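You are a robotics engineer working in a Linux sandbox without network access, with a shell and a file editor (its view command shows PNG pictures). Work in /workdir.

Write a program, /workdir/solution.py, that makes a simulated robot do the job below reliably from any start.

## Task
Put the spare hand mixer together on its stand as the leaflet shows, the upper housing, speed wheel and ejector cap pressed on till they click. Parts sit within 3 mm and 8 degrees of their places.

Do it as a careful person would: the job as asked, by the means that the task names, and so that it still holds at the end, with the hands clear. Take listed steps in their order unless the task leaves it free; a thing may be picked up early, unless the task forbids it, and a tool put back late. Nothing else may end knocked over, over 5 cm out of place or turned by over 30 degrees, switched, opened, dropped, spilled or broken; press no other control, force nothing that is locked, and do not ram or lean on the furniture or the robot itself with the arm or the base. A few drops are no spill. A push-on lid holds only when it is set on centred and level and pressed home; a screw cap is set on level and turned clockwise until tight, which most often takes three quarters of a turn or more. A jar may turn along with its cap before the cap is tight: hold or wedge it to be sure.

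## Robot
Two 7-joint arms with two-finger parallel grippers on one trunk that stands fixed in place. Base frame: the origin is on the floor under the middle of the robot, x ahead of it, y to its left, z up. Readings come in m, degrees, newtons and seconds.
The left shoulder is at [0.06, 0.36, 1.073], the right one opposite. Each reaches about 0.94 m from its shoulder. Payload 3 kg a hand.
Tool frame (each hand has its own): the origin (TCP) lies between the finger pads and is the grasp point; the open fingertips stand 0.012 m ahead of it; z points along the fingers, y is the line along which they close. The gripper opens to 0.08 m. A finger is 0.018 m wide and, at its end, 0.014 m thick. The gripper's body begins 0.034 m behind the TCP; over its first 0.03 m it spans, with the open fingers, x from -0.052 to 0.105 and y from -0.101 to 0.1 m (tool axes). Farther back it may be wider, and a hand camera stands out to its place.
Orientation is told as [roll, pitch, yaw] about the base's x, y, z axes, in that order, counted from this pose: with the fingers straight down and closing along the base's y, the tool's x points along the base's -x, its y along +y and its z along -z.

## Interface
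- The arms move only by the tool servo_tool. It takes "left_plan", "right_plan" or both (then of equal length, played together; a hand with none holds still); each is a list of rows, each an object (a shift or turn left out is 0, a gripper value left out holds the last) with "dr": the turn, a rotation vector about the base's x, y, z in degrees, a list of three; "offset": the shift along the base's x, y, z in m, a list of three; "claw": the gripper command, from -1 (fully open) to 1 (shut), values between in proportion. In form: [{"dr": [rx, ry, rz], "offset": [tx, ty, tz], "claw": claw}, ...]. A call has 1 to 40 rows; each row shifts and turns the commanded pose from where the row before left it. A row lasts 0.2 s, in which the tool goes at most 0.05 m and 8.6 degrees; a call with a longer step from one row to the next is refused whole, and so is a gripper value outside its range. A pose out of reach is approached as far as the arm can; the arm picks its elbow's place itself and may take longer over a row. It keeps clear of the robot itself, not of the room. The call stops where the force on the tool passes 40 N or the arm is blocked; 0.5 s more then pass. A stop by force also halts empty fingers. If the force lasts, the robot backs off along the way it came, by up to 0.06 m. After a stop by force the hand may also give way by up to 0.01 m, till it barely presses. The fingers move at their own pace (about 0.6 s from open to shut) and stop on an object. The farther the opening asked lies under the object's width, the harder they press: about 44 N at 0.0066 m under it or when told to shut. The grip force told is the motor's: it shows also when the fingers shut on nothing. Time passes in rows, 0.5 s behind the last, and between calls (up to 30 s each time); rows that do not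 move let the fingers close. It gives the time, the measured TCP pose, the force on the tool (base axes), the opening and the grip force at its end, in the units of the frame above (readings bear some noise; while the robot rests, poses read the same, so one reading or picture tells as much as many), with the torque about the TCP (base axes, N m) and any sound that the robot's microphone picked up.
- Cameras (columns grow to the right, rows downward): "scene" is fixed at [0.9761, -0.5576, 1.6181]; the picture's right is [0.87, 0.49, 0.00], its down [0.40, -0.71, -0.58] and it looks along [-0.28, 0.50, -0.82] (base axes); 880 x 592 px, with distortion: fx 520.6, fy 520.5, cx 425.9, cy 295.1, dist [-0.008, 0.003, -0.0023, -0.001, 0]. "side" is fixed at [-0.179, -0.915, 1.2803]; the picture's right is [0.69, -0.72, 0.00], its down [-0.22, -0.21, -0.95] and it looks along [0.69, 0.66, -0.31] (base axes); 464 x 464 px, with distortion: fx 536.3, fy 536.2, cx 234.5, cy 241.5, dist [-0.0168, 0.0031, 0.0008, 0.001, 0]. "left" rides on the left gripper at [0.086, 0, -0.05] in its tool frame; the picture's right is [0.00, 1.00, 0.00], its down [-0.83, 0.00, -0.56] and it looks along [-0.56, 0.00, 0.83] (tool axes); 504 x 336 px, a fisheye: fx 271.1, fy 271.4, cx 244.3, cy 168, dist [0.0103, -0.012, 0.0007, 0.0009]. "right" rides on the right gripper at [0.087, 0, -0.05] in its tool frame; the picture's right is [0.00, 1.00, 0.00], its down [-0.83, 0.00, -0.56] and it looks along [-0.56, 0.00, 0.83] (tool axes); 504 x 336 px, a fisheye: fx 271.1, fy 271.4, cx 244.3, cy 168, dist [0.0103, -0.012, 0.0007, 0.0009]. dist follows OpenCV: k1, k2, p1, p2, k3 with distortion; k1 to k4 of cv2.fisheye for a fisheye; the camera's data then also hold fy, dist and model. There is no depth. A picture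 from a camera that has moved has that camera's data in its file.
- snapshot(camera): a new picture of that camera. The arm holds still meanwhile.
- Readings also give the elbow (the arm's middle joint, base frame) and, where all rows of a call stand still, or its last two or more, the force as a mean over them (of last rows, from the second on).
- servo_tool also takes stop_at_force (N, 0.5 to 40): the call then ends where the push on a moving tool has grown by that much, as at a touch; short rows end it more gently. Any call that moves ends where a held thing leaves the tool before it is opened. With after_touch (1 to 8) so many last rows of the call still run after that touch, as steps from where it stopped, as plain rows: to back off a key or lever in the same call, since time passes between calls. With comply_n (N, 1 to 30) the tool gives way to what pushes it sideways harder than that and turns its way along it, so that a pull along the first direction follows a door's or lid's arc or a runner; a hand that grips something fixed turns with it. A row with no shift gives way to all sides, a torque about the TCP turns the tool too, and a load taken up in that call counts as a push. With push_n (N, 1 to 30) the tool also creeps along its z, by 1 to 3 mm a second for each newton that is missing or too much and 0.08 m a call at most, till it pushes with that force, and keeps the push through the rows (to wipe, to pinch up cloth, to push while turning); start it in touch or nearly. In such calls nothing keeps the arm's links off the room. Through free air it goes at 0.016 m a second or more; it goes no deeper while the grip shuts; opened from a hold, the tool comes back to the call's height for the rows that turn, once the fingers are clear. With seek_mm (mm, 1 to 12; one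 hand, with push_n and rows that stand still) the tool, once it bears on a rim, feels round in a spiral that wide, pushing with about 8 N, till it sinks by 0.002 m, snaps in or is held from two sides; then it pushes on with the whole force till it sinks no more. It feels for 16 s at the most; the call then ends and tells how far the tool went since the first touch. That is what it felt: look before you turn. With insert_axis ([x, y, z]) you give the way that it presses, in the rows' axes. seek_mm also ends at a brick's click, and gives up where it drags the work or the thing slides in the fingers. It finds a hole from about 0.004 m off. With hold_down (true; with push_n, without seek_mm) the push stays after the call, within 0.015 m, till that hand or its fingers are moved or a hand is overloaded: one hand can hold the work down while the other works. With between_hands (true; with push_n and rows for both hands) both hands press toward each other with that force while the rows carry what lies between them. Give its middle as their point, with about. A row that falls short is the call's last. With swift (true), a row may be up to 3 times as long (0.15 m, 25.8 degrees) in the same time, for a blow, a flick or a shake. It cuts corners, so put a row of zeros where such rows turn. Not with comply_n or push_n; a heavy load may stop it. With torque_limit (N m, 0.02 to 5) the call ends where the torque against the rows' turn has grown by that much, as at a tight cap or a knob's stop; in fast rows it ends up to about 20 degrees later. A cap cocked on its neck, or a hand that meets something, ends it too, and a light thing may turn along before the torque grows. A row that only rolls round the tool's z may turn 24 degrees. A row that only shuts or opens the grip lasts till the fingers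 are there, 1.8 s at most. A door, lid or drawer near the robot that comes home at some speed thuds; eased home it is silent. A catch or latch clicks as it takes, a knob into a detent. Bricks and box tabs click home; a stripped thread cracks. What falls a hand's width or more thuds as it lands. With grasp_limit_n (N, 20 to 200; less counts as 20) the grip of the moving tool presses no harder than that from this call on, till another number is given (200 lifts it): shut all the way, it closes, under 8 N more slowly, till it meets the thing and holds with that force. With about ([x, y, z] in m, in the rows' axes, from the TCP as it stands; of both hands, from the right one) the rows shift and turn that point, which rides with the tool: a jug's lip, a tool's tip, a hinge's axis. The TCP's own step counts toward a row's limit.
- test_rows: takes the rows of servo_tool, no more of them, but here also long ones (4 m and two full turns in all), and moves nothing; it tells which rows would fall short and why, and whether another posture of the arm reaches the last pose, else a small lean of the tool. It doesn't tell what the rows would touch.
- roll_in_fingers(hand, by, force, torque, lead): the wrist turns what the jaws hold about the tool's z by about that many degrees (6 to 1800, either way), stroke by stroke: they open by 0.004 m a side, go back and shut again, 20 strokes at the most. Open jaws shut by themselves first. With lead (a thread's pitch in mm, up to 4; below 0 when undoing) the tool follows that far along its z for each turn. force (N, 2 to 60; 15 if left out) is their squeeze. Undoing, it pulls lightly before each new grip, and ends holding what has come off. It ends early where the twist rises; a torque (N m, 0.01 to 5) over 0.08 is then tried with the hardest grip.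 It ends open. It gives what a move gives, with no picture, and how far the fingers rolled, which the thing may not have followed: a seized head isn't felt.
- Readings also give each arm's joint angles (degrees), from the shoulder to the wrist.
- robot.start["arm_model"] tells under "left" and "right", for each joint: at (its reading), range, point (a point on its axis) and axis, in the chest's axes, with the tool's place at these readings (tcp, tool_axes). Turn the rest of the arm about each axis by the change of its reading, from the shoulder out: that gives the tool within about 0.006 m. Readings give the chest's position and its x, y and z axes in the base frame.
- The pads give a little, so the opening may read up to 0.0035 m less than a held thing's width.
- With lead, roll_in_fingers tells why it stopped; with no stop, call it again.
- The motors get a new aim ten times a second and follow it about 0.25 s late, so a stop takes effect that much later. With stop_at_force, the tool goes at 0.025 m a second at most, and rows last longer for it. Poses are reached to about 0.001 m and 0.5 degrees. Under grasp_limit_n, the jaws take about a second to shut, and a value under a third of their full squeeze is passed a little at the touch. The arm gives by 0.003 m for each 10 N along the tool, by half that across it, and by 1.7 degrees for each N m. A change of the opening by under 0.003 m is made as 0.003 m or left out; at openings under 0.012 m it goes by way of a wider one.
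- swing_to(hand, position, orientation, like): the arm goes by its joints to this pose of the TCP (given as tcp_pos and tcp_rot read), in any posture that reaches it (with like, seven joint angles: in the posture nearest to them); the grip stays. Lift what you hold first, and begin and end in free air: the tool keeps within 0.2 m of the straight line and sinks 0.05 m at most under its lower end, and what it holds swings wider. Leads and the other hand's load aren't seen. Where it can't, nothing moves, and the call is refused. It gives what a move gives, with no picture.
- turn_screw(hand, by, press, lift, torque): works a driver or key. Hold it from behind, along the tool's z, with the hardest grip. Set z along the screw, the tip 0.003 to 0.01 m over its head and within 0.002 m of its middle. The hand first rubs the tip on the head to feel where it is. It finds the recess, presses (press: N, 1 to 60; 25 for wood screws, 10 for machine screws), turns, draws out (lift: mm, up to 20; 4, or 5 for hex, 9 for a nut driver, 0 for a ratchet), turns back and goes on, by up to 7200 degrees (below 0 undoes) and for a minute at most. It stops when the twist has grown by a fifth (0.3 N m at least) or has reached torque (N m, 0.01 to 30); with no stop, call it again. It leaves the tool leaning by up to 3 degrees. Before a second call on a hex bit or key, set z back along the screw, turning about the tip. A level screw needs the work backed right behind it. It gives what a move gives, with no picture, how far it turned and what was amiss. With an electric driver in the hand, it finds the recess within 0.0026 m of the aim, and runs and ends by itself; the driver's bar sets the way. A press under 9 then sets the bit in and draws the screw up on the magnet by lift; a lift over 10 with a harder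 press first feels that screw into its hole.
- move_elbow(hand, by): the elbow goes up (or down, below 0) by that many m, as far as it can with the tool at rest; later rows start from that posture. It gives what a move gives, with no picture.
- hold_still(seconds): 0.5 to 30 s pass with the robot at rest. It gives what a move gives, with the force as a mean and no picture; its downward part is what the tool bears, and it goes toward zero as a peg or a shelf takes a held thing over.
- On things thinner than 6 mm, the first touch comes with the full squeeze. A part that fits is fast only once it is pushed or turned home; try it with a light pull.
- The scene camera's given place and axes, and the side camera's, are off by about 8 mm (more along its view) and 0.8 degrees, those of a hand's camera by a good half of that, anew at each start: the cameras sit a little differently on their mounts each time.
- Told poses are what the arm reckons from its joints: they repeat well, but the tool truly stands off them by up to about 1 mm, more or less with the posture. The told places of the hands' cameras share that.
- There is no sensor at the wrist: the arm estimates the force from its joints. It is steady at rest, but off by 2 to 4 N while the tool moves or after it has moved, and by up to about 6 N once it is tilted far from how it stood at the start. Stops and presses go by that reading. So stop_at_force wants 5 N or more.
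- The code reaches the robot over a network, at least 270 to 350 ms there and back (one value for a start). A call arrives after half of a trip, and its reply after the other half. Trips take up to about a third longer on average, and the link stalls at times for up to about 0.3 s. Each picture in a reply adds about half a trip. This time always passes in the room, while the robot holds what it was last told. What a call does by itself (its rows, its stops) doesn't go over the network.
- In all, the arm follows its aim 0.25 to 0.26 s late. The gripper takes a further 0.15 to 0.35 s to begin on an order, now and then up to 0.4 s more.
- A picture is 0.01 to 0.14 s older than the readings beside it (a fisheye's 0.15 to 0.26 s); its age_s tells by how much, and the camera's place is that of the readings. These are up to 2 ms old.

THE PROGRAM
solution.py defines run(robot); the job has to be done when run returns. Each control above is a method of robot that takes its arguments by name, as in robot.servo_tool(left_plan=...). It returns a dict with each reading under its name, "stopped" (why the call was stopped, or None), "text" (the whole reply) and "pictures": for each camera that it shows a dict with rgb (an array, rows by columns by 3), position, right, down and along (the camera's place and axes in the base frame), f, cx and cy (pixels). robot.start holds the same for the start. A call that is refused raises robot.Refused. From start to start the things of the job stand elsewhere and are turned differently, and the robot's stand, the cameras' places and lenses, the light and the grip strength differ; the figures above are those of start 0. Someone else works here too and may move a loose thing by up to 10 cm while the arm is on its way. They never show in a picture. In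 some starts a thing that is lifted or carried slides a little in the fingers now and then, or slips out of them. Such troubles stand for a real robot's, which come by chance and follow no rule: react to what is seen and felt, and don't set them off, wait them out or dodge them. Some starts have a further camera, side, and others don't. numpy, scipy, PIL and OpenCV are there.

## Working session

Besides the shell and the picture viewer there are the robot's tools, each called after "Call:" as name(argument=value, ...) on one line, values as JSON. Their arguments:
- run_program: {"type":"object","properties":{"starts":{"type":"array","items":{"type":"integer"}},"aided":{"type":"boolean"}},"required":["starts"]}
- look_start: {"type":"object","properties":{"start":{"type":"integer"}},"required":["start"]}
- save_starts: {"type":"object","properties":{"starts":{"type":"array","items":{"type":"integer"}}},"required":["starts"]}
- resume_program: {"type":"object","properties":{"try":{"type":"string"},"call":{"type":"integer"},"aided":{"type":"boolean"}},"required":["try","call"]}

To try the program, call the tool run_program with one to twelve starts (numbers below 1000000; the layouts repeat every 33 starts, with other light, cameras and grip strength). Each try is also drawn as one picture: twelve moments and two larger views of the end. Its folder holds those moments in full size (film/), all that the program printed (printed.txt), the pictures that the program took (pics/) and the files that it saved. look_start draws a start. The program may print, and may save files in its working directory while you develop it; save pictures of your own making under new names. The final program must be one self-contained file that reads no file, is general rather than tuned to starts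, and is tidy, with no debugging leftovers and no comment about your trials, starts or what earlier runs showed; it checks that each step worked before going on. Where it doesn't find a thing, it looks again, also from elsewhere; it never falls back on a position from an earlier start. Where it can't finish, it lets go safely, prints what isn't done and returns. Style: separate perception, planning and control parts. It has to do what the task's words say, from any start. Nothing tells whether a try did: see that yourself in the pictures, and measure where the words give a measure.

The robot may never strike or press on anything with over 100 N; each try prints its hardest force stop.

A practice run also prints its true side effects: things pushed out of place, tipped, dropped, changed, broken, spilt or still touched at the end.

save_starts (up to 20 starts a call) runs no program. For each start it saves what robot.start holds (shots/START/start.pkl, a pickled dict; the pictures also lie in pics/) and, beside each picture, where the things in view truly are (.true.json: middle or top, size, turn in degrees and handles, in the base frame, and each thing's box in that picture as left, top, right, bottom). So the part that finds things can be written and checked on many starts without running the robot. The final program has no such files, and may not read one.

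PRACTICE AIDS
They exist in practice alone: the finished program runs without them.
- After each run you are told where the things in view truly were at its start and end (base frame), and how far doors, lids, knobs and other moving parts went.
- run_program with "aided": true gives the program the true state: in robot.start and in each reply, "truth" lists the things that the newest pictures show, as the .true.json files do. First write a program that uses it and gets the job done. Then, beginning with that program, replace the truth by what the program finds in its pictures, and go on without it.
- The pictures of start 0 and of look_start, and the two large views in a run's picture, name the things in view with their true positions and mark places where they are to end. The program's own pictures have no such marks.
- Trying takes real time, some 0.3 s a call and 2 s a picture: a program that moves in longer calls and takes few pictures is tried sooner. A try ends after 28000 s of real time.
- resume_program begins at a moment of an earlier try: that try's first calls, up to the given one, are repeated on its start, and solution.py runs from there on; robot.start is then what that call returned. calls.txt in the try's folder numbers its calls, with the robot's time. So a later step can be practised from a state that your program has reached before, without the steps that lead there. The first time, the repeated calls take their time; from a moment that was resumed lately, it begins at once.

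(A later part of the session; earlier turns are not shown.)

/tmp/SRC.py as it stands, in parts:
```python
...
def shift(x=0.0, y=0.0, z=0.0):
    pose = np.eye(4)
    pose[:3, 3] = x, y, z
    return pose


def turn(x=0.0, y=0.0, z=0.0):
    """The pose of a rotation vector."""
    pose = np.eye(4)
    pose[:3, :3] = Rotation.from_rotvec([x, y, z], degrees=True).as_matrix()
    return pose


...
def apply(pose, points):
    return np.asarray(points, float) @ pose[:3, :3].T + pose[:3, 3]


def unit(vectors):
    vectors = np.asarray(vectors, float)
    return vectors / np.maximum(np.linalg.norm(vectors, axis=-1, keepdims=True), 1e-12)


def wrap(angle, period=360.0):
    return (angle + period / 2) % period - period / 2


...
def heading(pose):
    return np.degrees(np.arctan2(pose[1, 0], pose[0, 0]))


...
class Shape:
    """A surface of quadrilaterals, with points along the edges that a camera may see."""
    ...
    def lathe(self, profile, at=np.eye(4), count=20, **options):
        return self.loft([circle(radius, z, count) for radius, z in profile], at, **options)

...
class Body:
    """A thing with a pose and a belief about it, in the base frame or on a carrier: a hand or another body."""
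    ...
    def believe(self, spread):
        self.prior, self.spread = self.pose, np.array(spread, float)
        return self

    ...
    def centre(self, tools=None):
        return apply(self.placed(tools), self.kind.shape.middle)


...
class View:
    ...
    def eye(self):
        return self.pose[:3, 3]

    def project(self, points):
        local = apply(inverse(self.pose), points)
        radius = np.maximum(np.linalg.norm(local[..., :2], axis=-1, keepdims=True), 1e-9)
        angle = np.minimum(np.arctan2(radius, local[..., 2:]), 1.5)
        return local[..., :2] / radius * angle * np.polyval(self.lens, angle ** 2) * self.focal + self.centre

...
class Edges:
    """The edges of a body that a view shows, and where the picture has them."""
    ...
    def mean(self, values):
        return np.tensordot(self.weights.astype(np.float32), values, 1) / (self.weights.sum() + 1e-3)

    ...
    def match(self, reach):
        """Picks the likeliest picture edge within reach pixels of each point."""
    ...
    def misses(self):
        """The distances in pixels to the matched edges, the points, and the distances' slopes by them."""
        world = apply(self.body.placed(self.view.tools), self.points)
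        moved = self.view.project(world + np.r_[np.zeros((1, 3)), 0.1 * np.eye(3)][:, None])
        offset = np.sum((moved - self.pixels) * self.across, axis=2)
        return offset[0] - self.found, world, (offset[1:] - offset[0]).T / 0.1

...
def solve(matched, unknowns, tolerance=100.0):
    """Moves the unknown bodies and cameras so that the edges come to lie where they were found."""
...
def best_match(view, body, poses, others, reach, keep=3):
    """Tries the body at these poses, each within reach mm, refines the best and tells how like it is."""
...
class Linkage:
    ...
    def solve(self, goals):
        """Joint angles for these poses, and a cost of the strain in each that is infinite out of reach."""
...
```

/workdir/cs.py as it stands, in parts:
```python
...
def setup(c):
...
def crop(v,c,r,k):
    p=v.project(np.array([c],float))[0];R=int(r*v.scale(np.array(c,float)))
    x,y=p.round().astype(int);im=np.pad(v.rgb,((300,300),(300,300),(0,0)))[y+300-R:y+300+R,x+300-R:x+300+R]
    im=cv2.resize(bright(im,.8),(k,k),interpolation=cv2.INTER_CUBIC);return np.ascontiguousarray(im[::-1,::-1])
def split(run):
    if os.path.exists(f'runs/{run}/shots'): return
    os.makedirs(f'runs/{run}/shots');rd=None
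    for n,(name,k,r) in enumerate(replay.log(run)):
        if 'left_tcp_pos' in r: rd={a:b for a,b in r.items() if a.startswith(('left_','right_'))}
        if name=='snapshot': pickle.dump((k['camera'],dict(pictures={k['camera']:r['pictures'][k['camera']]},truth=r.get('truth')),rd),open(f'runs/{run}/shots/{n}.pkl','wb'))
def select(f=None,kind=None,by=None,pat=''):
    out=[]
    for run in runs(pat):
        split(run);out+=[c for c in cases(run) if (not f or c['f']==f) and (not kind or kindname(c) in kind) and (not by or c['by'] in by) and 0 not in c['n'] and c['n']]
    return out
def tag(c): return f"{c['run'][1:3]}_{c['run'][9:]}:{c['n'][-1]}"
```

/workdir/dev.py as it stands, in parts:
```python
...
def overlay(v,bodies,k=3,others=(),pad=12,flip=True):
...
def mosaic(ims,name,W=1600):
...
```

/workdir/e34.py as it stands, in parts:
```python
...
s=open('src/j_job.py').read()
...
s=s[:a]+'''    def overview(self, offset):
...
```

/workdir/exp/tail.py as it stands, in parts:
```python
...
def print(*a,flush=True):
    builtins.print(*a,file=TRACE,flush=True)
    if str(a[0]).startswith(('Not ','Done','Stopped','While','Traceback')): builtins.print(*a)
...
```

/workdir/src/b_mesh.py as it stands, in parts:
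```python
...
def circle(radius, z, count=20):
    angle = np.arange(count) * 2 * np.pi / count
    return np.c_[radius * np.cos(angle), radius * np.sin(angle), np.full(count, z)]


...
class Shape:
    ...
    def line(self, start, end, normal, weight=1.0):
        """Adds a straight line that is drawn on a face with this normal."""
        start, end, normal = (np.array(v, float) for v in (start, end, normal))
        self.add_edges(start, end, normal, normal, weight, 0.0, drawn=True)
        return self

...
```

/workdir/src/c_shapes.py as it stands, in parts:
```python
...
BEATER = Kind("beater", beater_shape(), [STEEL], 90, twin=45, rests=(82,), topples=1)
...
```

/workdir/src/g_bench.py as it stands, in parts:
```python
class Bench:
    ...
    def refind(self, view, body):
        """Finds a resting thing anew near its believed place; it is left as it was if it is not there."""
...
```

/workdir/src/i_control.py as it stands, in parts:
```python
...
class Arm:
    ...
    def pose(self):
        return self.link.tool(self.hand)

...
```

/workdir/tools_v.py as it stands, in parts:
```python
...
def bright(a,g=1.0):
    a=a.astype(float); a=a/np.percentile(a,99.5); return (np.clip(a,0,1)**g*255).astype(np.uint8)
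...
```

```bash
cd /workdir; export OMP_NUM_THREADS=1 OPENBLAS_NUM_THREADS=1; cat dev.py | head -60; sed -n 1,140p src/f_find.py
```

```text
"""development helpers"""
import glob,types,sys,pickle,json,cv2,time,numpy as np
from tools_v import *
np.set_printoptions(suppress=True,precision=2,linewidth=200,legacy='1.25')
def source(): return ''.join(open(f).read() for f in sorted(glob.glob('/workdir/src/*.py')))
open('/tmp/SRC.py','w').write(source())
exec(compile(source(),'/tmp/SRC.py','exec'),globals())
KIND={'mixer stand':STAND,'drying board':BOARD,'lower mixer housing':LOWER,'upper mixer housing':UPPER,'mixer motor':MOTOR,'worm wheel':WHEEL,'brush holder':BRUSH,'speed switch':SWITCH,'ejector yoke':YOKE,'ejector spring':SPRING,'ejector cap':CAP,'speed wheel':DIAL,'spare beater':BEATER,'leaflet':LEAFLET}
def tpose(t): return shift(t['centre'][0]*1000,t['centre'][1]*1000,t['foot_top_z'][0]*1000)@turn(z=t['yaw'])@shift(3*(t['name']=='mixer motor'))
def tb(t): b=Body(KIND[t['name']],tpose(t));b.tilt=t.get('tilt',0);return b
def tbs(T): return [tb(t) for t in T or [] if t['name'] in KIND]
def rd_pose(r,h):
    T=shift(*np.array(r[h+'_tcp_pos'])*1000);T[:3,:3]=Rotation.from_euler('xyz',r[h+'_tcp_rot'],degrees=True).as_matrix()@np.diag([-1,1,-1]);return T
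def rd_tools(r): return {h:rd_pose(r,h) for h in('left','right')}
def start_view(s,h):
    S=load(s) if isinstance(s,int) else s;p=S['pictures'][h]
    if h in('scene','side'): return View(p,Camera(p),rd_tools(S))
    v=View(p,Camera(p,h,rd_pose(S,h)),rd_tools(S),80);v.learn_table();find_mount(v);return v
def run_views(run,s):
    C={h:start_view(s,h).camera for h in('left','right','scene')};V=[]
    for p in pics(run):
        h=p['cam'];v=View(p,C[h],rd_tools(p['read']),p['read'].get(h+'_gripper_width',0)*1000);v.truth=tbs(p['truth']);v.tag=p.get('tag');V.append(v)
    return V
def overlay(v,bodies,k=3,others=(),pad=12,flip=True):
    im=up(bright(v.smooth,0.8),k).copy();allp=[]
    for b in bodies:
        e=Edges(v,b,list(others)+list(bodies)).match(2);allp.append(e.pixels)
        for p,f,t in zip(e.pixels,e.found,e.trust):
            c=(0,255,0) if abs(f)<0.7 and t>.3 else (255,0,0) if t>.3 else (0,0,255)
            cv2.circle(im,tuple(np.round(((p+.5)*k-.5)*4).astype(int)),3 if k<2.5 else 4,c,-1,cv2.LINE_AA,2)
    a=np.concatenate(allp) if allp else []
    if len(a) and pad is not None:
        lo=np.maximum(a.min(0)-pad,0)*k;hi=(a.max(0)+pad)*k
        im=im[int(lo[1]):int(hi[1]),int(lo[0]):int(hi[0])]
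    return np.ascontiguousarray(im[::-1,::-1]) if flip and v.camera.carrier else im
def mosaic(ims,name,W=1600):
    rows=[[]];w=0
    for i in ims:
        if i.shape[1]>W: i=cv2.resize(i,None,fx=W/i.shape[1]-1e-3,fy=W/i.shape[1]-1e-3,interpolation=cv2.INTER_AREA)
        if w+i.shape[1]>W: rows.append([]);w=0
        rows[-1].append(i);w+=i.shape[1]
    out=[]
    for r in rows:
        if not r: continue
        h=max(i.shape[0] for i in r);a=np.zeros((h,W,3),np.uint8);x=0
        for i in r: a[:i.shape[0],x:x+i.shape[1]]=i;x+=i.shape[1]
        out.append(a)
    save(name,np.vstack(out))
def perr(b,T):
    c=[t for t in T if t.kind is b.kind]
    if not c: return np.full(3,np.nan)
    t=min(c,key=lambda t:distance(t.pose,b.pose));d=difference(b.pose,t.pose);return np.r_[d[:2],wrap(heading(b.pose)-heading(t.pose),b.kind.period) if b.kind.period else 0]
def restore(job,st):
    K={k.name:k for k in globals().values() if isinstance(k,Kind)}
    B=[Body(K[n],p) for n,p,*_ in st['bodies']]
    for b,(n,p,c,h,*x) in zip(B,st['bodies']): b.carrier=B[c] if isinstance(c,int) else c;b.height=h;b.strayed=bool(x and x[0])
    job.bench.bodies[:]=B;job.bench.level=st['level'];job.seated={STEPS[j]:B[i] for j,i in (st['seated'].items() if 'seated' in st else enumerate(st['done']))}
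    job.bench.missing=[Body(K[n],p) for n,p in st.get('missing',[])]
    for a,d in zip(job.arms.values(),st['arms']):
        a.camera.told,a.camera.pose,a.camera.table_tint=d['told'],d['pose'],d['tint'];a.load=None if d['load'] is None else B[d['load']];a.grasp=d['grasp'] and Grasp(*d['grasp'])


def find_mount(view):
    """Finds how a hand's camera sits on its mount, from the two finger pads in its picture."""
    camera, reach, guesses = view.camera, 45, []
    for along in range(-15, 16, 3):
        camera.pose = camera.told @ shift(z=along)
        pads = [Edges(view, finger) for finger in view.fingers]
        scores = [pad.scores(reach, by_colour=False) for pad in pads]
        guesses.append((*peak(sum(ndimage.maximum_filter(s, 5) for s in scores)), camera.pose, pads, scores))
    common, _, camera.pose, pads, scores = max(guesses, key=lambda guess: guess[1])
    column, row = common + reach
    for pad, score in zip(pads, scores):
        pad.assume(common + peak(np.pad(score, 3)[row:row + 7, column:column + 7])[0])
    solve(pads, [camera])
    fit([(view, finger) for finger in view.fingers], [camera])


def aligned(view, body, others, reach):
    """The score and the edges of the body under the best shift of the picture by up to reach mm."""
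    edges = Edges(view, body, others, most=400)
    pixels = int(np.clip(reach * view.scale(body.centre(view.tools)), 2, MARGIN - 4))
    offset, score = peak(edges.scores(pixels, by_colour=STEEL not in body.kind.colours))
    return score * min(1, 2 * edges.in_sight), edges.assume(offset)


def converge(views, body, others, reach):
    """Shifts the body by up to reach along each axis to where the views agree with it best, and tells the score."""
    steps = np.stack(np.meshgrid(*(np.linspace(-r, r, 2 * int(r / 1.5) + 1) for r in reach)), axis=-1).reshape(-1, 3)
    total, centre = 0.0, body.centre()
    for view in views:
        edges, shifts = Edges(view, body, others, most=150), view.project(centre + steps) - view.project(centre)
        pixels = int(min(np.abs(shifts).max() + 2, MARGIN - 4))
        scores = ndimage.maximum_filter(edges.scores(pixels, by_colour=STEEL not in body.kind.colours), 4)
        column, row = np.clip(np.round(shifts).astype(int) + pixels, 0, 2 * pixels).T
        total = total + scores[row, column] * min(1, 2 * edges.in_sight) / len(views)
    total -= 0.01 * np.sum((steps / reach) ** 2, axis=1)
    body.pose = body.prior = shift(*steps[np.argmax(total)]) @ body.pose
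    return total.max()


def match_all(views, body, others):
    """Fits the body to several views, each of which may be a little off, and tells how like it is."""
    unknowns = [body, *(view.sway for view in views)]
    solve([aligned(view, body, others, max(2, body.kind.shape.radius / 12))[1] for view in views], unknowns)
    fit([(view, body) for view in views], unknowns, others, (4, 3, 2, 2))
    value = likeness(views, body, others)
    for view in views:
        value *= np.exp(-np.sum(view.sway.pose[:3, 3] ** 2) / 200)
        view.sway.pose = np.eye(4)
    return value


def likeness(views, body, others):
    """How well the views show the body where it is believed to be; nearer and freer views count more."""
    seen = [Edges(view, body, others) for view in views]
    weights = np.array([edges.weights.sum() * edges.in_sight + 1e-6 for edges in seen])
    sight = min(1, 3 * max(edges.in_sight for edges in seen))
    return sight * float(weights @ [edges.likeness() for edges in seen] / weights.sum())


def right_way_up(views, knob):
    """The share of the views of a knob's ends that show the dark bore in its foot, and none in its top."""
    votes = []
    for view, end in product(views, (turn(x=180), shift(z=knob.kind.shape.bounds[1, 2]))):
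        face = knob.pose @ end
        if angle_between(face[:3, 2], view.eye - face[:3, 3]) < 65:
            pixels = view.project(apply(face, [[0, 0, 0], *circle(6.5, 0)]))
            middle, *ring = sample(view.tints, pixels[None])[0, :, 2]
            votes.append((middle < np.median(ring) - 0.4) == (end[2, 2] < 0))
    return np.mean(votes) if votes else 1.0


def best_match(view, body, poses, others, reach, keep=3):
    """Tries the body at these poses, each within reach mm, refines the best and tells how like it is."""
    tried = []
    for body.pose in poses:
        tried.append((*aligned(view, body, others, reach), body.pose))
    results = []
    for _, edges, pose in sorted(tried, key=lambda t: -t[0])[:keep]:
        body.pose = body.prior = pose
        solve([edges], [body])
        fit([(view, body)], [body], others)
        results.append((likeness([view], body, others), body.pose, pose))
    value, body.pose, body.prior = max(results, key=lambda result: result[0])
    return value


def colour_spots(view, kind, level, others):
    """Where patches of the kind's colour and size lie over the table, the clearest first."""
    shape, cell = kind.shape, 2.0
    ground = np.meshgrid(*(np.arange(low, high, cell) for low, high in WORK_AREA.T))
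    points = np.dstack([*ground, np.full_like(ground[0], level + min(0.6 * shape.bounds[1, 2], 40))])
    pixels = view.project(points)
    free = 1 - cv2.dilate(view.covered([*others, *view.fingers]), np.ones((5, 5), np.uint8))
    mask = sample(view.coloured(kind.colours[:1]) * free, pixels) * view.shows(pixels)
    width = (12 if kind is MOTOR else min(0.4 * shape.radius, 60)) / cell
    narrow, wide = (cv2.GaussianBlur(mask, (0, 0), k * width, borderType=cv2.BORDER_CONSTANT) for k in (1, 2))
    response = narrow - 0.8 * wide
    peaks = (response == ndimage.maximum_filter(response, int(3 * width) + 1)) & (response > 0.02)
    return list(points[peaks][np.argsort(-response[peaks])])


def distinct(kind, poses):
    """The poses without those that are much like an earlier one."""
    kept = []
    for pose in poses:
        if not any(kind.alike(pose, other) for other in kept):
            kept.append(pose)
    return kept


def swivelled(kind, rest, spots, level):
    """The poses of a thing that rests on the level in this way, at each spot and turned every way."""
    shape, poses = kind.shape, []
    for yaw in np.arange(0, max(kind.period, 1) if lean(rest) < 1 else 360, np.clip(600 / shape.radius, 6, 20)):
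        pose = shift(z=level) @ turn(z=yaw) @ rest
        poses += [shift(*spot[:2] - apply(pose, shape.middle)[:2]) @ pose for spot in spots]
    return poses


def variations(kind, pose, random):
    """The pose turned about the thing's middle: far about each of its axes, and a little in any way."""
    axes = np.eye(3)[:3 if kind.period else 2]
    turns = [*(axis * angle for axis in axes for angle in (-90, -45, -20, 20, 45, 90, 180)),
             *random.normal(size=(8, 3)) * 200 / kind.shape.radius]
    return [pose @ shift(*kind.shape.middle) @ turn(*vector) @ shift(*-kind.shape.middle) for vector in turns]


def recognise(view, kind, spots, level, others):
    """The thing of this kind that best fits one of the spots, standing on the level."""
    poses = swivelled(kind, np.eye(4), spots, level)
    if kind is LEAFLET:
        poses = [pose for pose in poses if pose[0, 1] > 0.7]    # its page faces the robot
    body = Body(kind, np.eye(4), spread=LEANING if kind is BEATER else RESTING)
    return body if poses and best_match(view, body, poses, others, 6 + 0.3 * kind.shape.radius, 5) > 0.2 else None


class ColourVolume:
    """A grid in a box of space that tells where all the views show one of some colours."""
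```

```bash
cd /workdir; export OMP_NUM_THREADS=1 OPENBLAS_NUM_THREADS=1; cat > z3.py <<'E'
from cs import *
C=[]
for pat in ('024_','025_','026_','027_','028_','034_','035_'): C+=select('refind',['beater'],None,pat)
def truth_pose(b,v):
    ts=[t for t in v.truth if t['name']=='spare beater'];c=b.centre()
    return min(ts,key=lambda t:np.linalg.norm(1000*np.array(t['centre'])-c)) if ts else None
if __name__=='__main__':
    print(len(C));ims=[]
    for c in C:
        if tag(c).split(':')[0] in('35_420','35_24','26_351','27_359') and len(ims)<12:
            bench,V,A=setup(c);b=A[0];v=V[0];t=truth_pose(b,v)
            if b.strayed or t is None: continue
            bench.refind(v,b);print(tag(c),t,bench.dbg,round(wrap(heading(b.pose)-t['yaw'],90)))
            im=overlay(v,[b],3,pad=25);p=crop(v,b.centre()+[0,0,30],55,im.shape[0]);ims+=[p,im]
    mosaic(ims,'a')
E
python z3.py | cut -c1-330
```

```text
140
26_351:259 {'name': 'spare beater', 'centre': [0.883, 0.27, 0.819], 'size': [0.046, 0.046, 0.142], 'yaw': -83.0, 'tilt': 0, 'foot_top_z': [0.748, 0.89]} [0.61, 0.43] -1
26_351:291 {'name': 'spare beater', 'centre': [0.895, 0.19, 0.819], 'size': [0.046, 0.046, 0.142], 'yaw': -83.0, 'tilt': 2, 'foot_top_z': [0.747, 0.891]} [0.5, 0.41] -14
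27_359:371 {'name': 'spare beater', 'centre': [0.845, 0.274, 0.819], 'size': [0.046, 0.046, 0.142], 'yaw': -68.0, 'tilt': 2, 'foot_top_z': [0.747, 0.891]} [0.46, 0.43] -11
27_359:438 {'name': 'spare beater', 'centre': [0.875, 0.2, 0.819], 'size': [0.046, 0.046, 0.142], 'yaw': -68.0, 'tilt': 2, 'foot_top_z': [0.747, 0.891]} [0.53, 0.38] -6
35_24:54 {'name': 'spare beater', 'centre': [0.84, 0.291, 0.819], 'size': [0.046, 0.046, 0.142], 'yaw': -65.0, 'tilt': 2, 'foot_top_z': [0.747, 0.891]} [0.52, 0.53] 20
35_24:56 {'name': 'spare beater', 'centre': [0.84, 0.291, 0.819], 'size': [0.046, 0.046, 0.142], 'yaw': -65.0, 'tilt': 2, 'foot_top_z': [0.747, 0.891]} [0.53, 0.55] -36
```

View /workdir/view/a.png

```text
read_image /workdir/view/a.png failed: ret.returncode=1, ret.stderr=b'convert: the picture is 1600x5293 pixels; each side may be at most 4096\n'
```

```bash
cd /workdir; export OMP_NUM_THREADS=1 OPENBLAS_NUM_THREADS=1; cat > z3b.py <<'E'
from z3 import *
ims=[]
for c in C:
    if tag(c) in('35_24:54','35_420:88','26_351:291','27_359:371'):
        bench,V,A=setup(c);b=A[0];v=V[0];t=truth_pose(b,v)
        bench.refind(v,b);e=wrap(heading(b.pose)-t['yaw'],90);print(tag(c),bench.dbg,round(e))
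        b2=Body(BEATER,b.pose@turn(z=-e));b2.believe((20,20,.1,1,1,.01));print(best_match(v,b2,[b2.pose],[x for x in bench.bodies if x is not b],5))
        for bb in (b,b2):
            im=overlay(v,[bb],3,pad=10);ims+=[im[:480]]
mosaic(ims,'a')
E
python z3b.py | cut -c1-330; identify view/a.png
```

```text
26_351:291 [0.5, 0.41] -14
0.5796313121692541
27_359:371 [0.46, 0.43] -11
0.5687694269171671
35_24:54 [0.52, 0.53] 20
0.6033120226187461
35_420:88 [0.57, 0.55] -11
0.6353158031264511bash: identify: command not found
```

View /workdir/view/a.png

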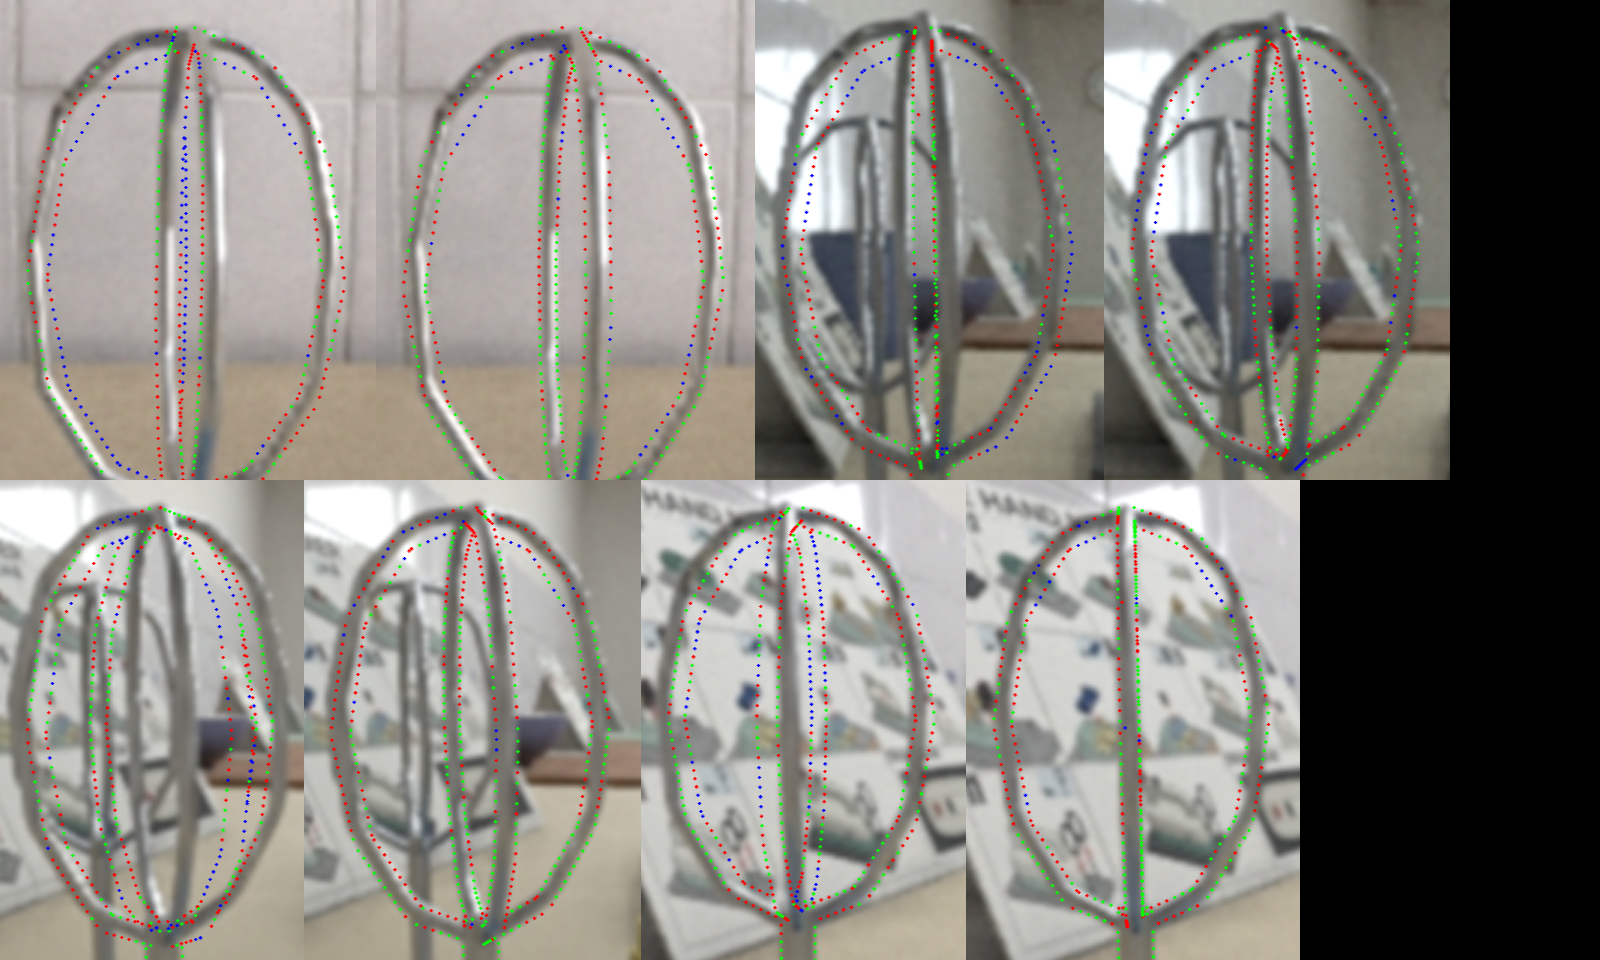

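```bash
cd /workdir; export OMP_NUM_THREADS=1 OPENBLAS_NUM_THREADS=1; nproc; sed -n 1,140p src/b_mesh.py; cat > z4.py <<'E'
from z3 import *
ims=[]
for c in C:
    if tag(c) in('26_351:291','26_351:259'):
        bench,V,A=setup(c);b=A[0];v=V[0];t=truth_pose(b,v)
        b2=Body(BEATER,b.pose@turn(z=-wrap(heading(b.pose)-t['yaw'],90)));b2.believe((20,20,.1,1,1,.01));print(best_match(v,b2,[b2.pose],[x for x in bench.bodies if x is not b],8))
        # rectify into the plane of the loop that faces the camera
        P=max((b2.pose@turn(z=a) for a in (0,90)),key=lambda P:abs(P[:3,1]@unit(v.eye-P[:3,3])))
        k=10;x,z=np.meshgrid(np.arange(-30,30,1/k),np.arange(148,62,-1/k));pts=np.dstack([x,0*x,z]).reshape(-1,3)
        px=v.project(apply(P,pts)).reshape(*x.shape,2).astype(np.float32);im=cv2.remap(bright(v.rgb,.8),px[...,0],px[...,1],cv2.INTER_CUBIC)
        for a in np.radians(np.arange(0,360,30)): cv2.circle(im,(int((30+21.3*np.sin(a))*k),int((148-106+34.3*np.cos(a))*k)),3,(255,0,0),-1)
        for zz in range(70,148,10): cv2.line(im,(0,(148-zz)*k),(15,(148-zz)*k),(0,0,255),2)
        ims.append(im)
mosaic(ims,'a',1200)
E
python z4.py
```

```text
1


# ======================================================================================
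# Part models
# ======================================================================================


def circle(radius, z, count=20):
    angle = np.arange(count) * 2 * np.pi / count
    return np.c_[radius * np.cos(angle), radius * np.sin(angle), np.full(count, z)]


def rectangle(length, width, z, corner=0.0):
    a, b = length / 2, width / 2
    if corner == 0:
        return np.array([[a, b, z], [-a, b, z], [-a, -b, z], [a, -b, z]], float)
    points = []
    for quarter, (sx, sy) in enumerate([(1, 1), (-1, 1), (-1, -1), (1, -1)]):
        for angle in np.radians(90 * quarter + np.array([0, 45, 90])):
            points.append([sx * (a - corner) + corner * np.cos(angle),
                           sy * (b - corner) + corner * np.sin(angle), z])
    return np.array(points)


def oval(a, b, z, power=4.0, count=48):
    """A superellipse with half axes a and b."""
    angle = np.arange(count) * 2 * np.pi / count
    c, s = np.cos(angle), np.sin(angle)
    radius = (np.abs(c) ** power + np.abs(s) ** power) ** (-1 / power)
    return np.c_[a * radius * c, b * radius * s, np.full(count, z)]


def thinned(points, cell):
    """The first of the points in each cell of a grid."""
    return points[np.unique(np.round(points / cell), axis=0, return_index=True)[1]]


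class Shape:
    """A surface of quadrilaterals, with points along the edges that a camera may see."""

    SHARP = np.cos(np.radians(50))

    def __init__(self, spacing=1.5):
        self.spacing = spacing
        self.quads = np.zeros((0, 4, 3))
        self.samples = np.zeros((0, 14))    # point, tangent, both faces' normals, crease and rim weight
        self.solids = []                    # the corners of each piece

    def loft(self, rings, at=np.eye(4), caps=(True, True), crease=1.0, rim=1.0):
        """Adds the skin over anticlockwise rings, listed up the outside and down the inside."""
        rings = apply(at, np.array(rings))
        after = np.roll(rings, -1, axis=1)
        quads = np.stack([rings[:-1], after[:-1], after[1:], rings[1:]], axis=2)
        normals = unit(np.cross(quads[:, :, 2] - quads[:, :, 0], quads[:, :, 3] - quads[:, :, 1]))
        axis = np.tile(at[:3, 2], (1, rings.shape[1], 1))
        below = np.concatenate([-axis if caps[0] else normals[:1], normals])
        above = np.concatenate([normals, axis if caps[1] else normals[-1:]])
        self.add_edges(rings, after, below, above, crease, rim)
        self.add_edges(rings[:-1], rings[1:], np.roll(normals, 1, axis=1), normals, crease, rim)
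        faces = [self.quads, quads.reshape(-1, 4, 3)]
        for ring, capped in zip((rings[0][::-1], rings[-1]), caps):
            if capped:
                faces.append(np.array([ring[[i, i + 1, -i - 2, -i - 1]] for i in range(len(ring) // 2 - 1)]))
        self.quads = np.concatenate(faces)
        self.solids.append(rings.reshape(-1, 3))
        return self

    def lathe(self, profile, at=np.eye(4), count=20, **options):
        return self.loft([circle(radius, z, count) for radius, z in profile], at, **options)

    def box(self, length, width, low, high, at=np.eye(4), fillet=0.0, **options):
        if fillet == 0:
            return self.loft([rectangle(length, width, z) for z in (low, high)], at, **options)
        steps = [(1.0, 0.0), (0.293, 0.293), (0.0, 1.0)]
        levels = [(inset, low + rise * fillet) for inset, rise in steps]
        levels += [(inset, high - rise * fillet) for inset, rise in steps[::-1]]
        return self.loft([rectangle(length - 2 * fillet * inset, width - 2 * fillet * inset, z,
                                    fillet * (1.01 - inset)) for inset, z in levels], at, **options)

    def outline(self, ring, at=np.eye(4), weight=1.0):
        """Adds a closed line that is drawn on a face whose normal is the z axis of at."""
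        ring = apply(at, ring)
        normal = np.tile(at[:3, 2], (len(ring), 1))
        self.add_edges(ring, np.roll(ring, -1, axis=0), normal, normal, weight, 0.0, drawn=True)
        return self

    def line(self, start, end, normal, weight=1.0):
        """Adds a straight line that is drawn on a face with this normal."""
        start, end, normal = (np.array(v, float) for v in (start, end, normal))
        self.add_edges(start, end, normal, normal, weight, 0.0, drawn=True)
        return self

    def add_edges(self, starts, ends, left, right, crease, rim, drawn=False):
        starts, ends, left, right = (v.reshape(-1, 3) for v in (starts, ends, left, right))
        sharp = drawn | (np.sum(left * right, axis=1) < self.SHARP)
        counts = np.maximum(1, np.round(np.linalg.norm(ends - starts, axis=1) / self.spacing)).astype(int)
        edge = np.repeat(np.arange(len(counts)), counts)
        along = (np.arange(len(edge)) - np.repeat(np.cumsum(counts) - counts, counts) + 0.5) / counts[edge]
        span = (ends - starts)[edge]
        share = np.minimum(1, np.linalg.norm(span, axis=1) / counts[edge] / self.spacing)
        self.samples = np.concatenate([self.samples, np.c_[
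            starts[edge] + along[:, None] * span, unit(span), left[edge], right[edge],
            crease * sharp[edge] * share, rim * share]])

    @cached_property
    def cloud(self):
        """Points on the surface: close together along the edges, wider apart on the faces."""
        points = [self.samples[:, :3], *self.solids]
        for a, b, c, d in self.quads:
            u, v = (np.linspace(0, 1, int(np.linalg.norm(side) / self.spacing / 3) + 2)[1:-1]
                    for side in (b - a, d - a))
            near, far = a + np.outer(u, b - a), d + np.outer(u, c - d)
            points.append((near + v[:, None, None] * (far - near)).reshape(-1, 3))
        points = np.concatenate(points)
        return thinned(points[np.argsort(-points[:, 2])], 2.5)

    @cached_property
    def bounds(self):
        corners = np.concatenate(self.solids)
        return np.array([corners.min(axis=0), corners.max(axis=0)])

    @cached_property
    def middle(self):
        return self.bounds.mean(axis=0)

    @cached_property
    def radius(self):
        return np.linalg.norm(self.cloud - self.middle, axis=1).max()

    def spans(self, point):
        """Tells whether the point lies over or under this shape."""
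        return bool(np.all((point[:2] > self.bounds[0, :2]) & (point[:2] < self.bounds[1, :2])))

    def encloses(self, points):
        """Tells for each point whether it lies well inside this shape."""
        inside = np.all((points > self.bounds[0]) & (points < self.bounds[1]), axis=1)
        for eye in self.middle + 1000 * np.r_[np.eye(3), -np.eye(3)]:
            inside[inside] = self.hides(eye, points[inside], 1.5)
        return inside

0.6008433943046836
0.5782806022127948
```

View /workdir/view/a.png

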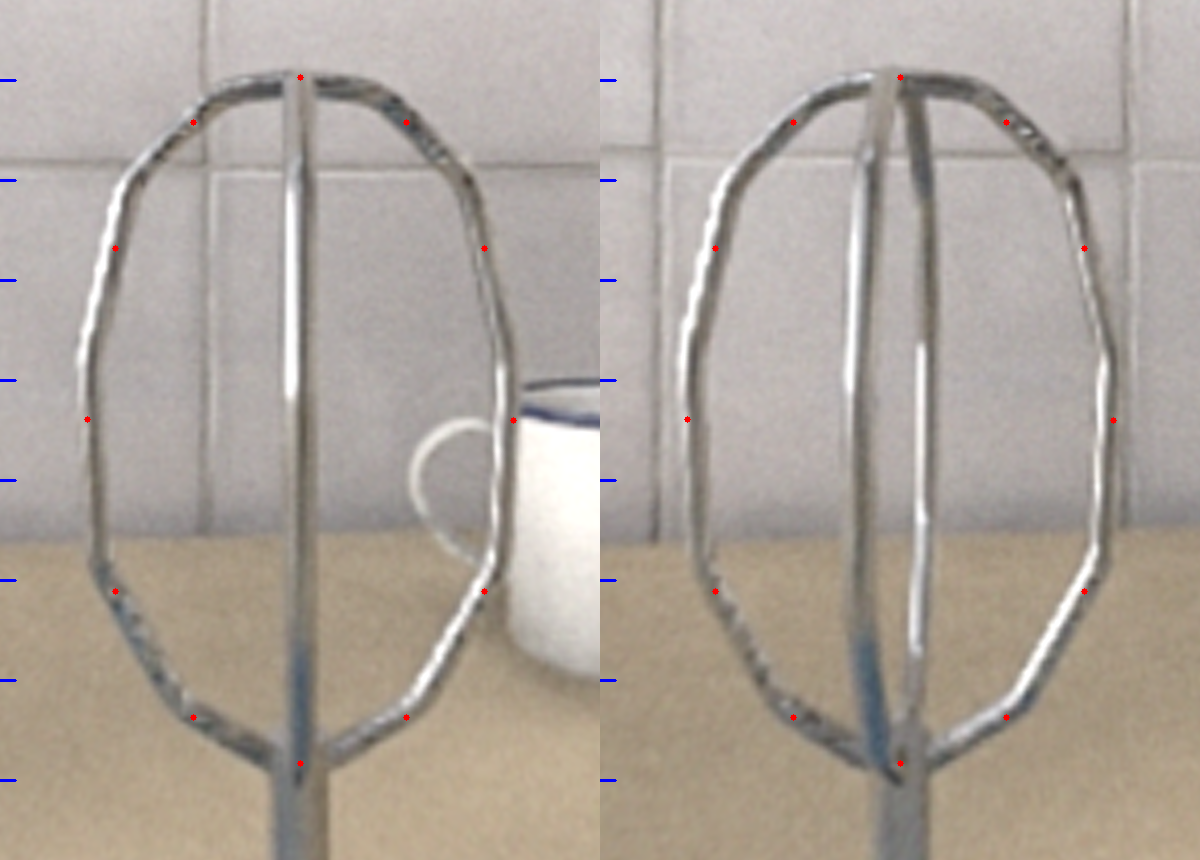

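```bash
cd /workdir; export OMP_NUM_THREADS=1 OPENBLAS_NUM_THREADS=1; cat > z5.py <<'E'
from z3 import *
def mk(p):
    r=np.r_[0,p[0:5],0];z=p[5:12];w=p[12]
    shape = Shape(1.5).lathe([(p[13], 0), (p[13], 74)], count=12, crease=2, rim=2)
    loop=np.c_[r,0*r,z]
    for quarter in range(0,360,90):
        for start,end in zip(loop,loop[1:]):
            run=end-start
            at=turn(z=quarter)@shift(*start)@turn(y=np.degrees(np.arctan2(run[0],run[2])))
            shape.lathe([(w,0),(w,np.linalg.norm(run))],at,count=6,caps=(False,False),crease=0,rim=0.5)
    return shape
p=np.array([11.3,19.8,21,17,8.3, 70.3,77,91.5,111,130,138.7,139.7, 1.25,3])
if __name__=='__main__':
  S=[]
  for c in C[::5]:
    bench,V,A=setup(c);b=A[0];v=V[0];t=truth_pose(b,v)
    if b.strayed or t is None or t['tilt']>5: continue
    b.pose=b.pose@turn(z=-wrap(heading(b.pose)-t['yaw'],90));b.believe((20,20,.1,1.5,1.5,.3))
    old=best_match(v,b,[b.pose],bench.bodies,8);S.append((v,b,bench,t,old))
  print(len(S),np.mean([s[4] for s in S]),S[0][3]['size'],{tuple(s[3]['size']) for s in S})
  for it in range(4):
    BEATER.shape=mk(p);L=[];E=[]
    for v,b,bench,t,_ in S:
        b.believe((20,20,.6,1.5,1.5,.5));L.append(best_match(v,b,[b.pose],bench.bodies,3));E.append(np.r_[b.centre()[:2]-1000*np.array(t['centre'][:2]),b.pose[2,3]-748])
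    print(it,p,'like',np.mean(L).round(3),'err',np.mean(E,0),np.std(E,0),flush=True)
    # Gauss-Newton on the profile, by moving each edge point with its segment
    N=np.zeros((14,14));g=np.zeros(14)
    r=np.r_[0,p[0:5],0];z=p[5:12]
    for v,b,bench,t,_ in S:
        e=Edges(v,b,bench.bodies).match(2.5);miss,world,slopes=e.misses();sl=slopes@b.pose[:3,:3];P=e.points
        q=np.round(np.arctan2(P[:,1],P[:,0])/(np.pi/2))*np.pi/2;rad=np.c_[np.cos(q),np.sin(q),0*q];rr=np.sum(P*rad,1)
        J=np.zeros((len(P),14));loop=np.c_[r,z]
        for i,(pt,R,s_) in enumerate(zip(P,rad,sl)):
            if np.hypot(*pt[:2])<3.5:
                if pt[2]<66: J[i,13]=s_@unit(np.r_[pt[:2],0])
                continue
            x=np.array([rr[i],pt[2]]);d=np.diff(loop,axis=0);u=np.clip(np.sum((x-loop[:-1])*d,1)/np.sum(d*d,1),0,1);k=np.argmin(np.linalg.norm(loop[:-1]+u[:,None]*d-x,axis=1))
            cc=loop[k]+u[k]*d[k];out=unit(pt-(cc[0]*R+[0,0,cc[1]]));J[i,12]=s_@out
            for j,w in((k,1-u[k]),(k+1,u[k])):
                if 0<j<6: J[i,j-1]+=w*(s_@R)
                J[i,5+j]+=w*s_[2]
        w=e.weights*e.trust/(1+(miss/1.2)**2)**2;N+=J.T@(J*w[:,None]);g-=J.T@(w*miss)
    p=(p+1.3*np.linalg.solve(N+20*np.eye(14),g)).round(2)
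  print(p)
E
time python z5.py
```

```text
22 0.6041058559563701 [0.046, 0.046, 0.142] {(0.046, 0.046, 0.142)}
0 [ 11.3   19.8   21.    17.     8.3   70.3   77.    91.5  111.   130.   138.7  139.7    1.25   3.  ] like 0.713 err [ 1.37 -0.25  0.04] [1.13 1.01 0.41]
1 [ 11.52  19.89  21.04  16.89   8.26  70.38  77.21  91.6  111.18 129.99 138.65 139.82   1.3    2.96] like 0.735 err [ 1.14 -0.25  0.18] [0.93 1.02 0.49]
2 [ 11.69  19.93  21.04  16.84   8.23  70.4   77.38  91.67 111.37 129.98 138.58 140.     1.33   2.95] like 0.751 err [ 0.95 -0.26  0.29] [0.88 1.03 0.57]
3 [ 11.83  19.95  21.02  16.84   8.25  70.38  77.5   91.74 111.52 129.95 138.51 140.12   1.35   2.95] like 0.755 err [ 0.9  -0.26  0.35] [0.88 1.05 0.59]
[ 11.94  19.96  21.01  16.84   8.29  70.34  77.59  91.79 111.61 129.92 138.44 140.21   1.36   2.95]
real	0m17.283s
user	0m16.429s
sys	0m0.809s
```

```bash
cd /workdir; export OMP_NUM_THREADS=1 OPENBLAS_NUM_THREADS=1; sed -i 's/^p=np.array.*/p=np.array([12,20,21,16.8,8.3, 70.4,78,92,112,130.2,138.7,140.5, 1.4,3])/; s/range(4):/range(5):/; s/C\[::5\]/C[1::4]/' z5.py; python z5.py; grep -n "BEATER" src/h_plan.py | cut -c1-170
```

```text
21 0.5938192318560465 [0.046, 0.046, 0.142] {(0.046, 0.046, 0.142)}
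0 [ 12.   20.   21.   16.8   8.3  70.4  78.   92.  112.  130.2 138.7 140.5   1.4   3. ] like 0.728 err [ 1.36 -0.18  0.02] [0.84 0.85 0.36]
1 [ 12.06  20.03  20.99  16.81   8.37  70.42  77.99  92.08 112.06 130.22 138.65 140.48   1.39   2.96] like 0.733 err [ 1.17 -0.16  0.02] [0.78 0.83 0.4 ]
2 [ 12.08  20.03  20.98  16.83   8.41  70.42  77.98  92.09 112.1  130.2  138.61 140.49   1.38   2.95] like 0.733 err [ 1.09 -0.15  0.06] [0.75 0.81 0.4 ]
3 [ 12.08  20.04  20.98  16.84   8.45  70.43  77.96  92.1  112.12 130.18 138.58 140.5    1.38   2.95] like 0.734 err [ 1.03 -0.15  0.09] [0.77 0.8  0.4 ]
4 [ 12.09  20.04  20.98  16.85   8.47  70.43  77.96  92.09 112.13 130.16 138.56 140.51   1.38   2.94] like 0.734 err [ 0.95 -0.14  0.12] [0.75 0.79 0.4 ]
[ 12.09  20.04  20.98  16.87   8.5   70.43  77.96  92.07 112.12 130.14 138.53 140.52   1.38   2.94]
24:        if self.kind is BEATER:
42:    Step(BEATER, STAND, (102, 28, 20), 25.6, fall=12),
43:    Step(BEATER, STAND, (102, -28, 20), 25.6, fall=12),
87:    BEATER: pinches([(0, 0, 112)], (0,), 45, (50, 42, 58, 70, 80, 90), use=TO_PASS)
107:    BEATER: [*(([(0, 0, 60), (0, 0, 42)], yaw, 6) for yaw in range(0, 90, 15)), ([(0, 0, 106)], 0, 45.6),
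440:        near = MEETING_PLACE if part.kind is BEATER else start[:2, 3]
```

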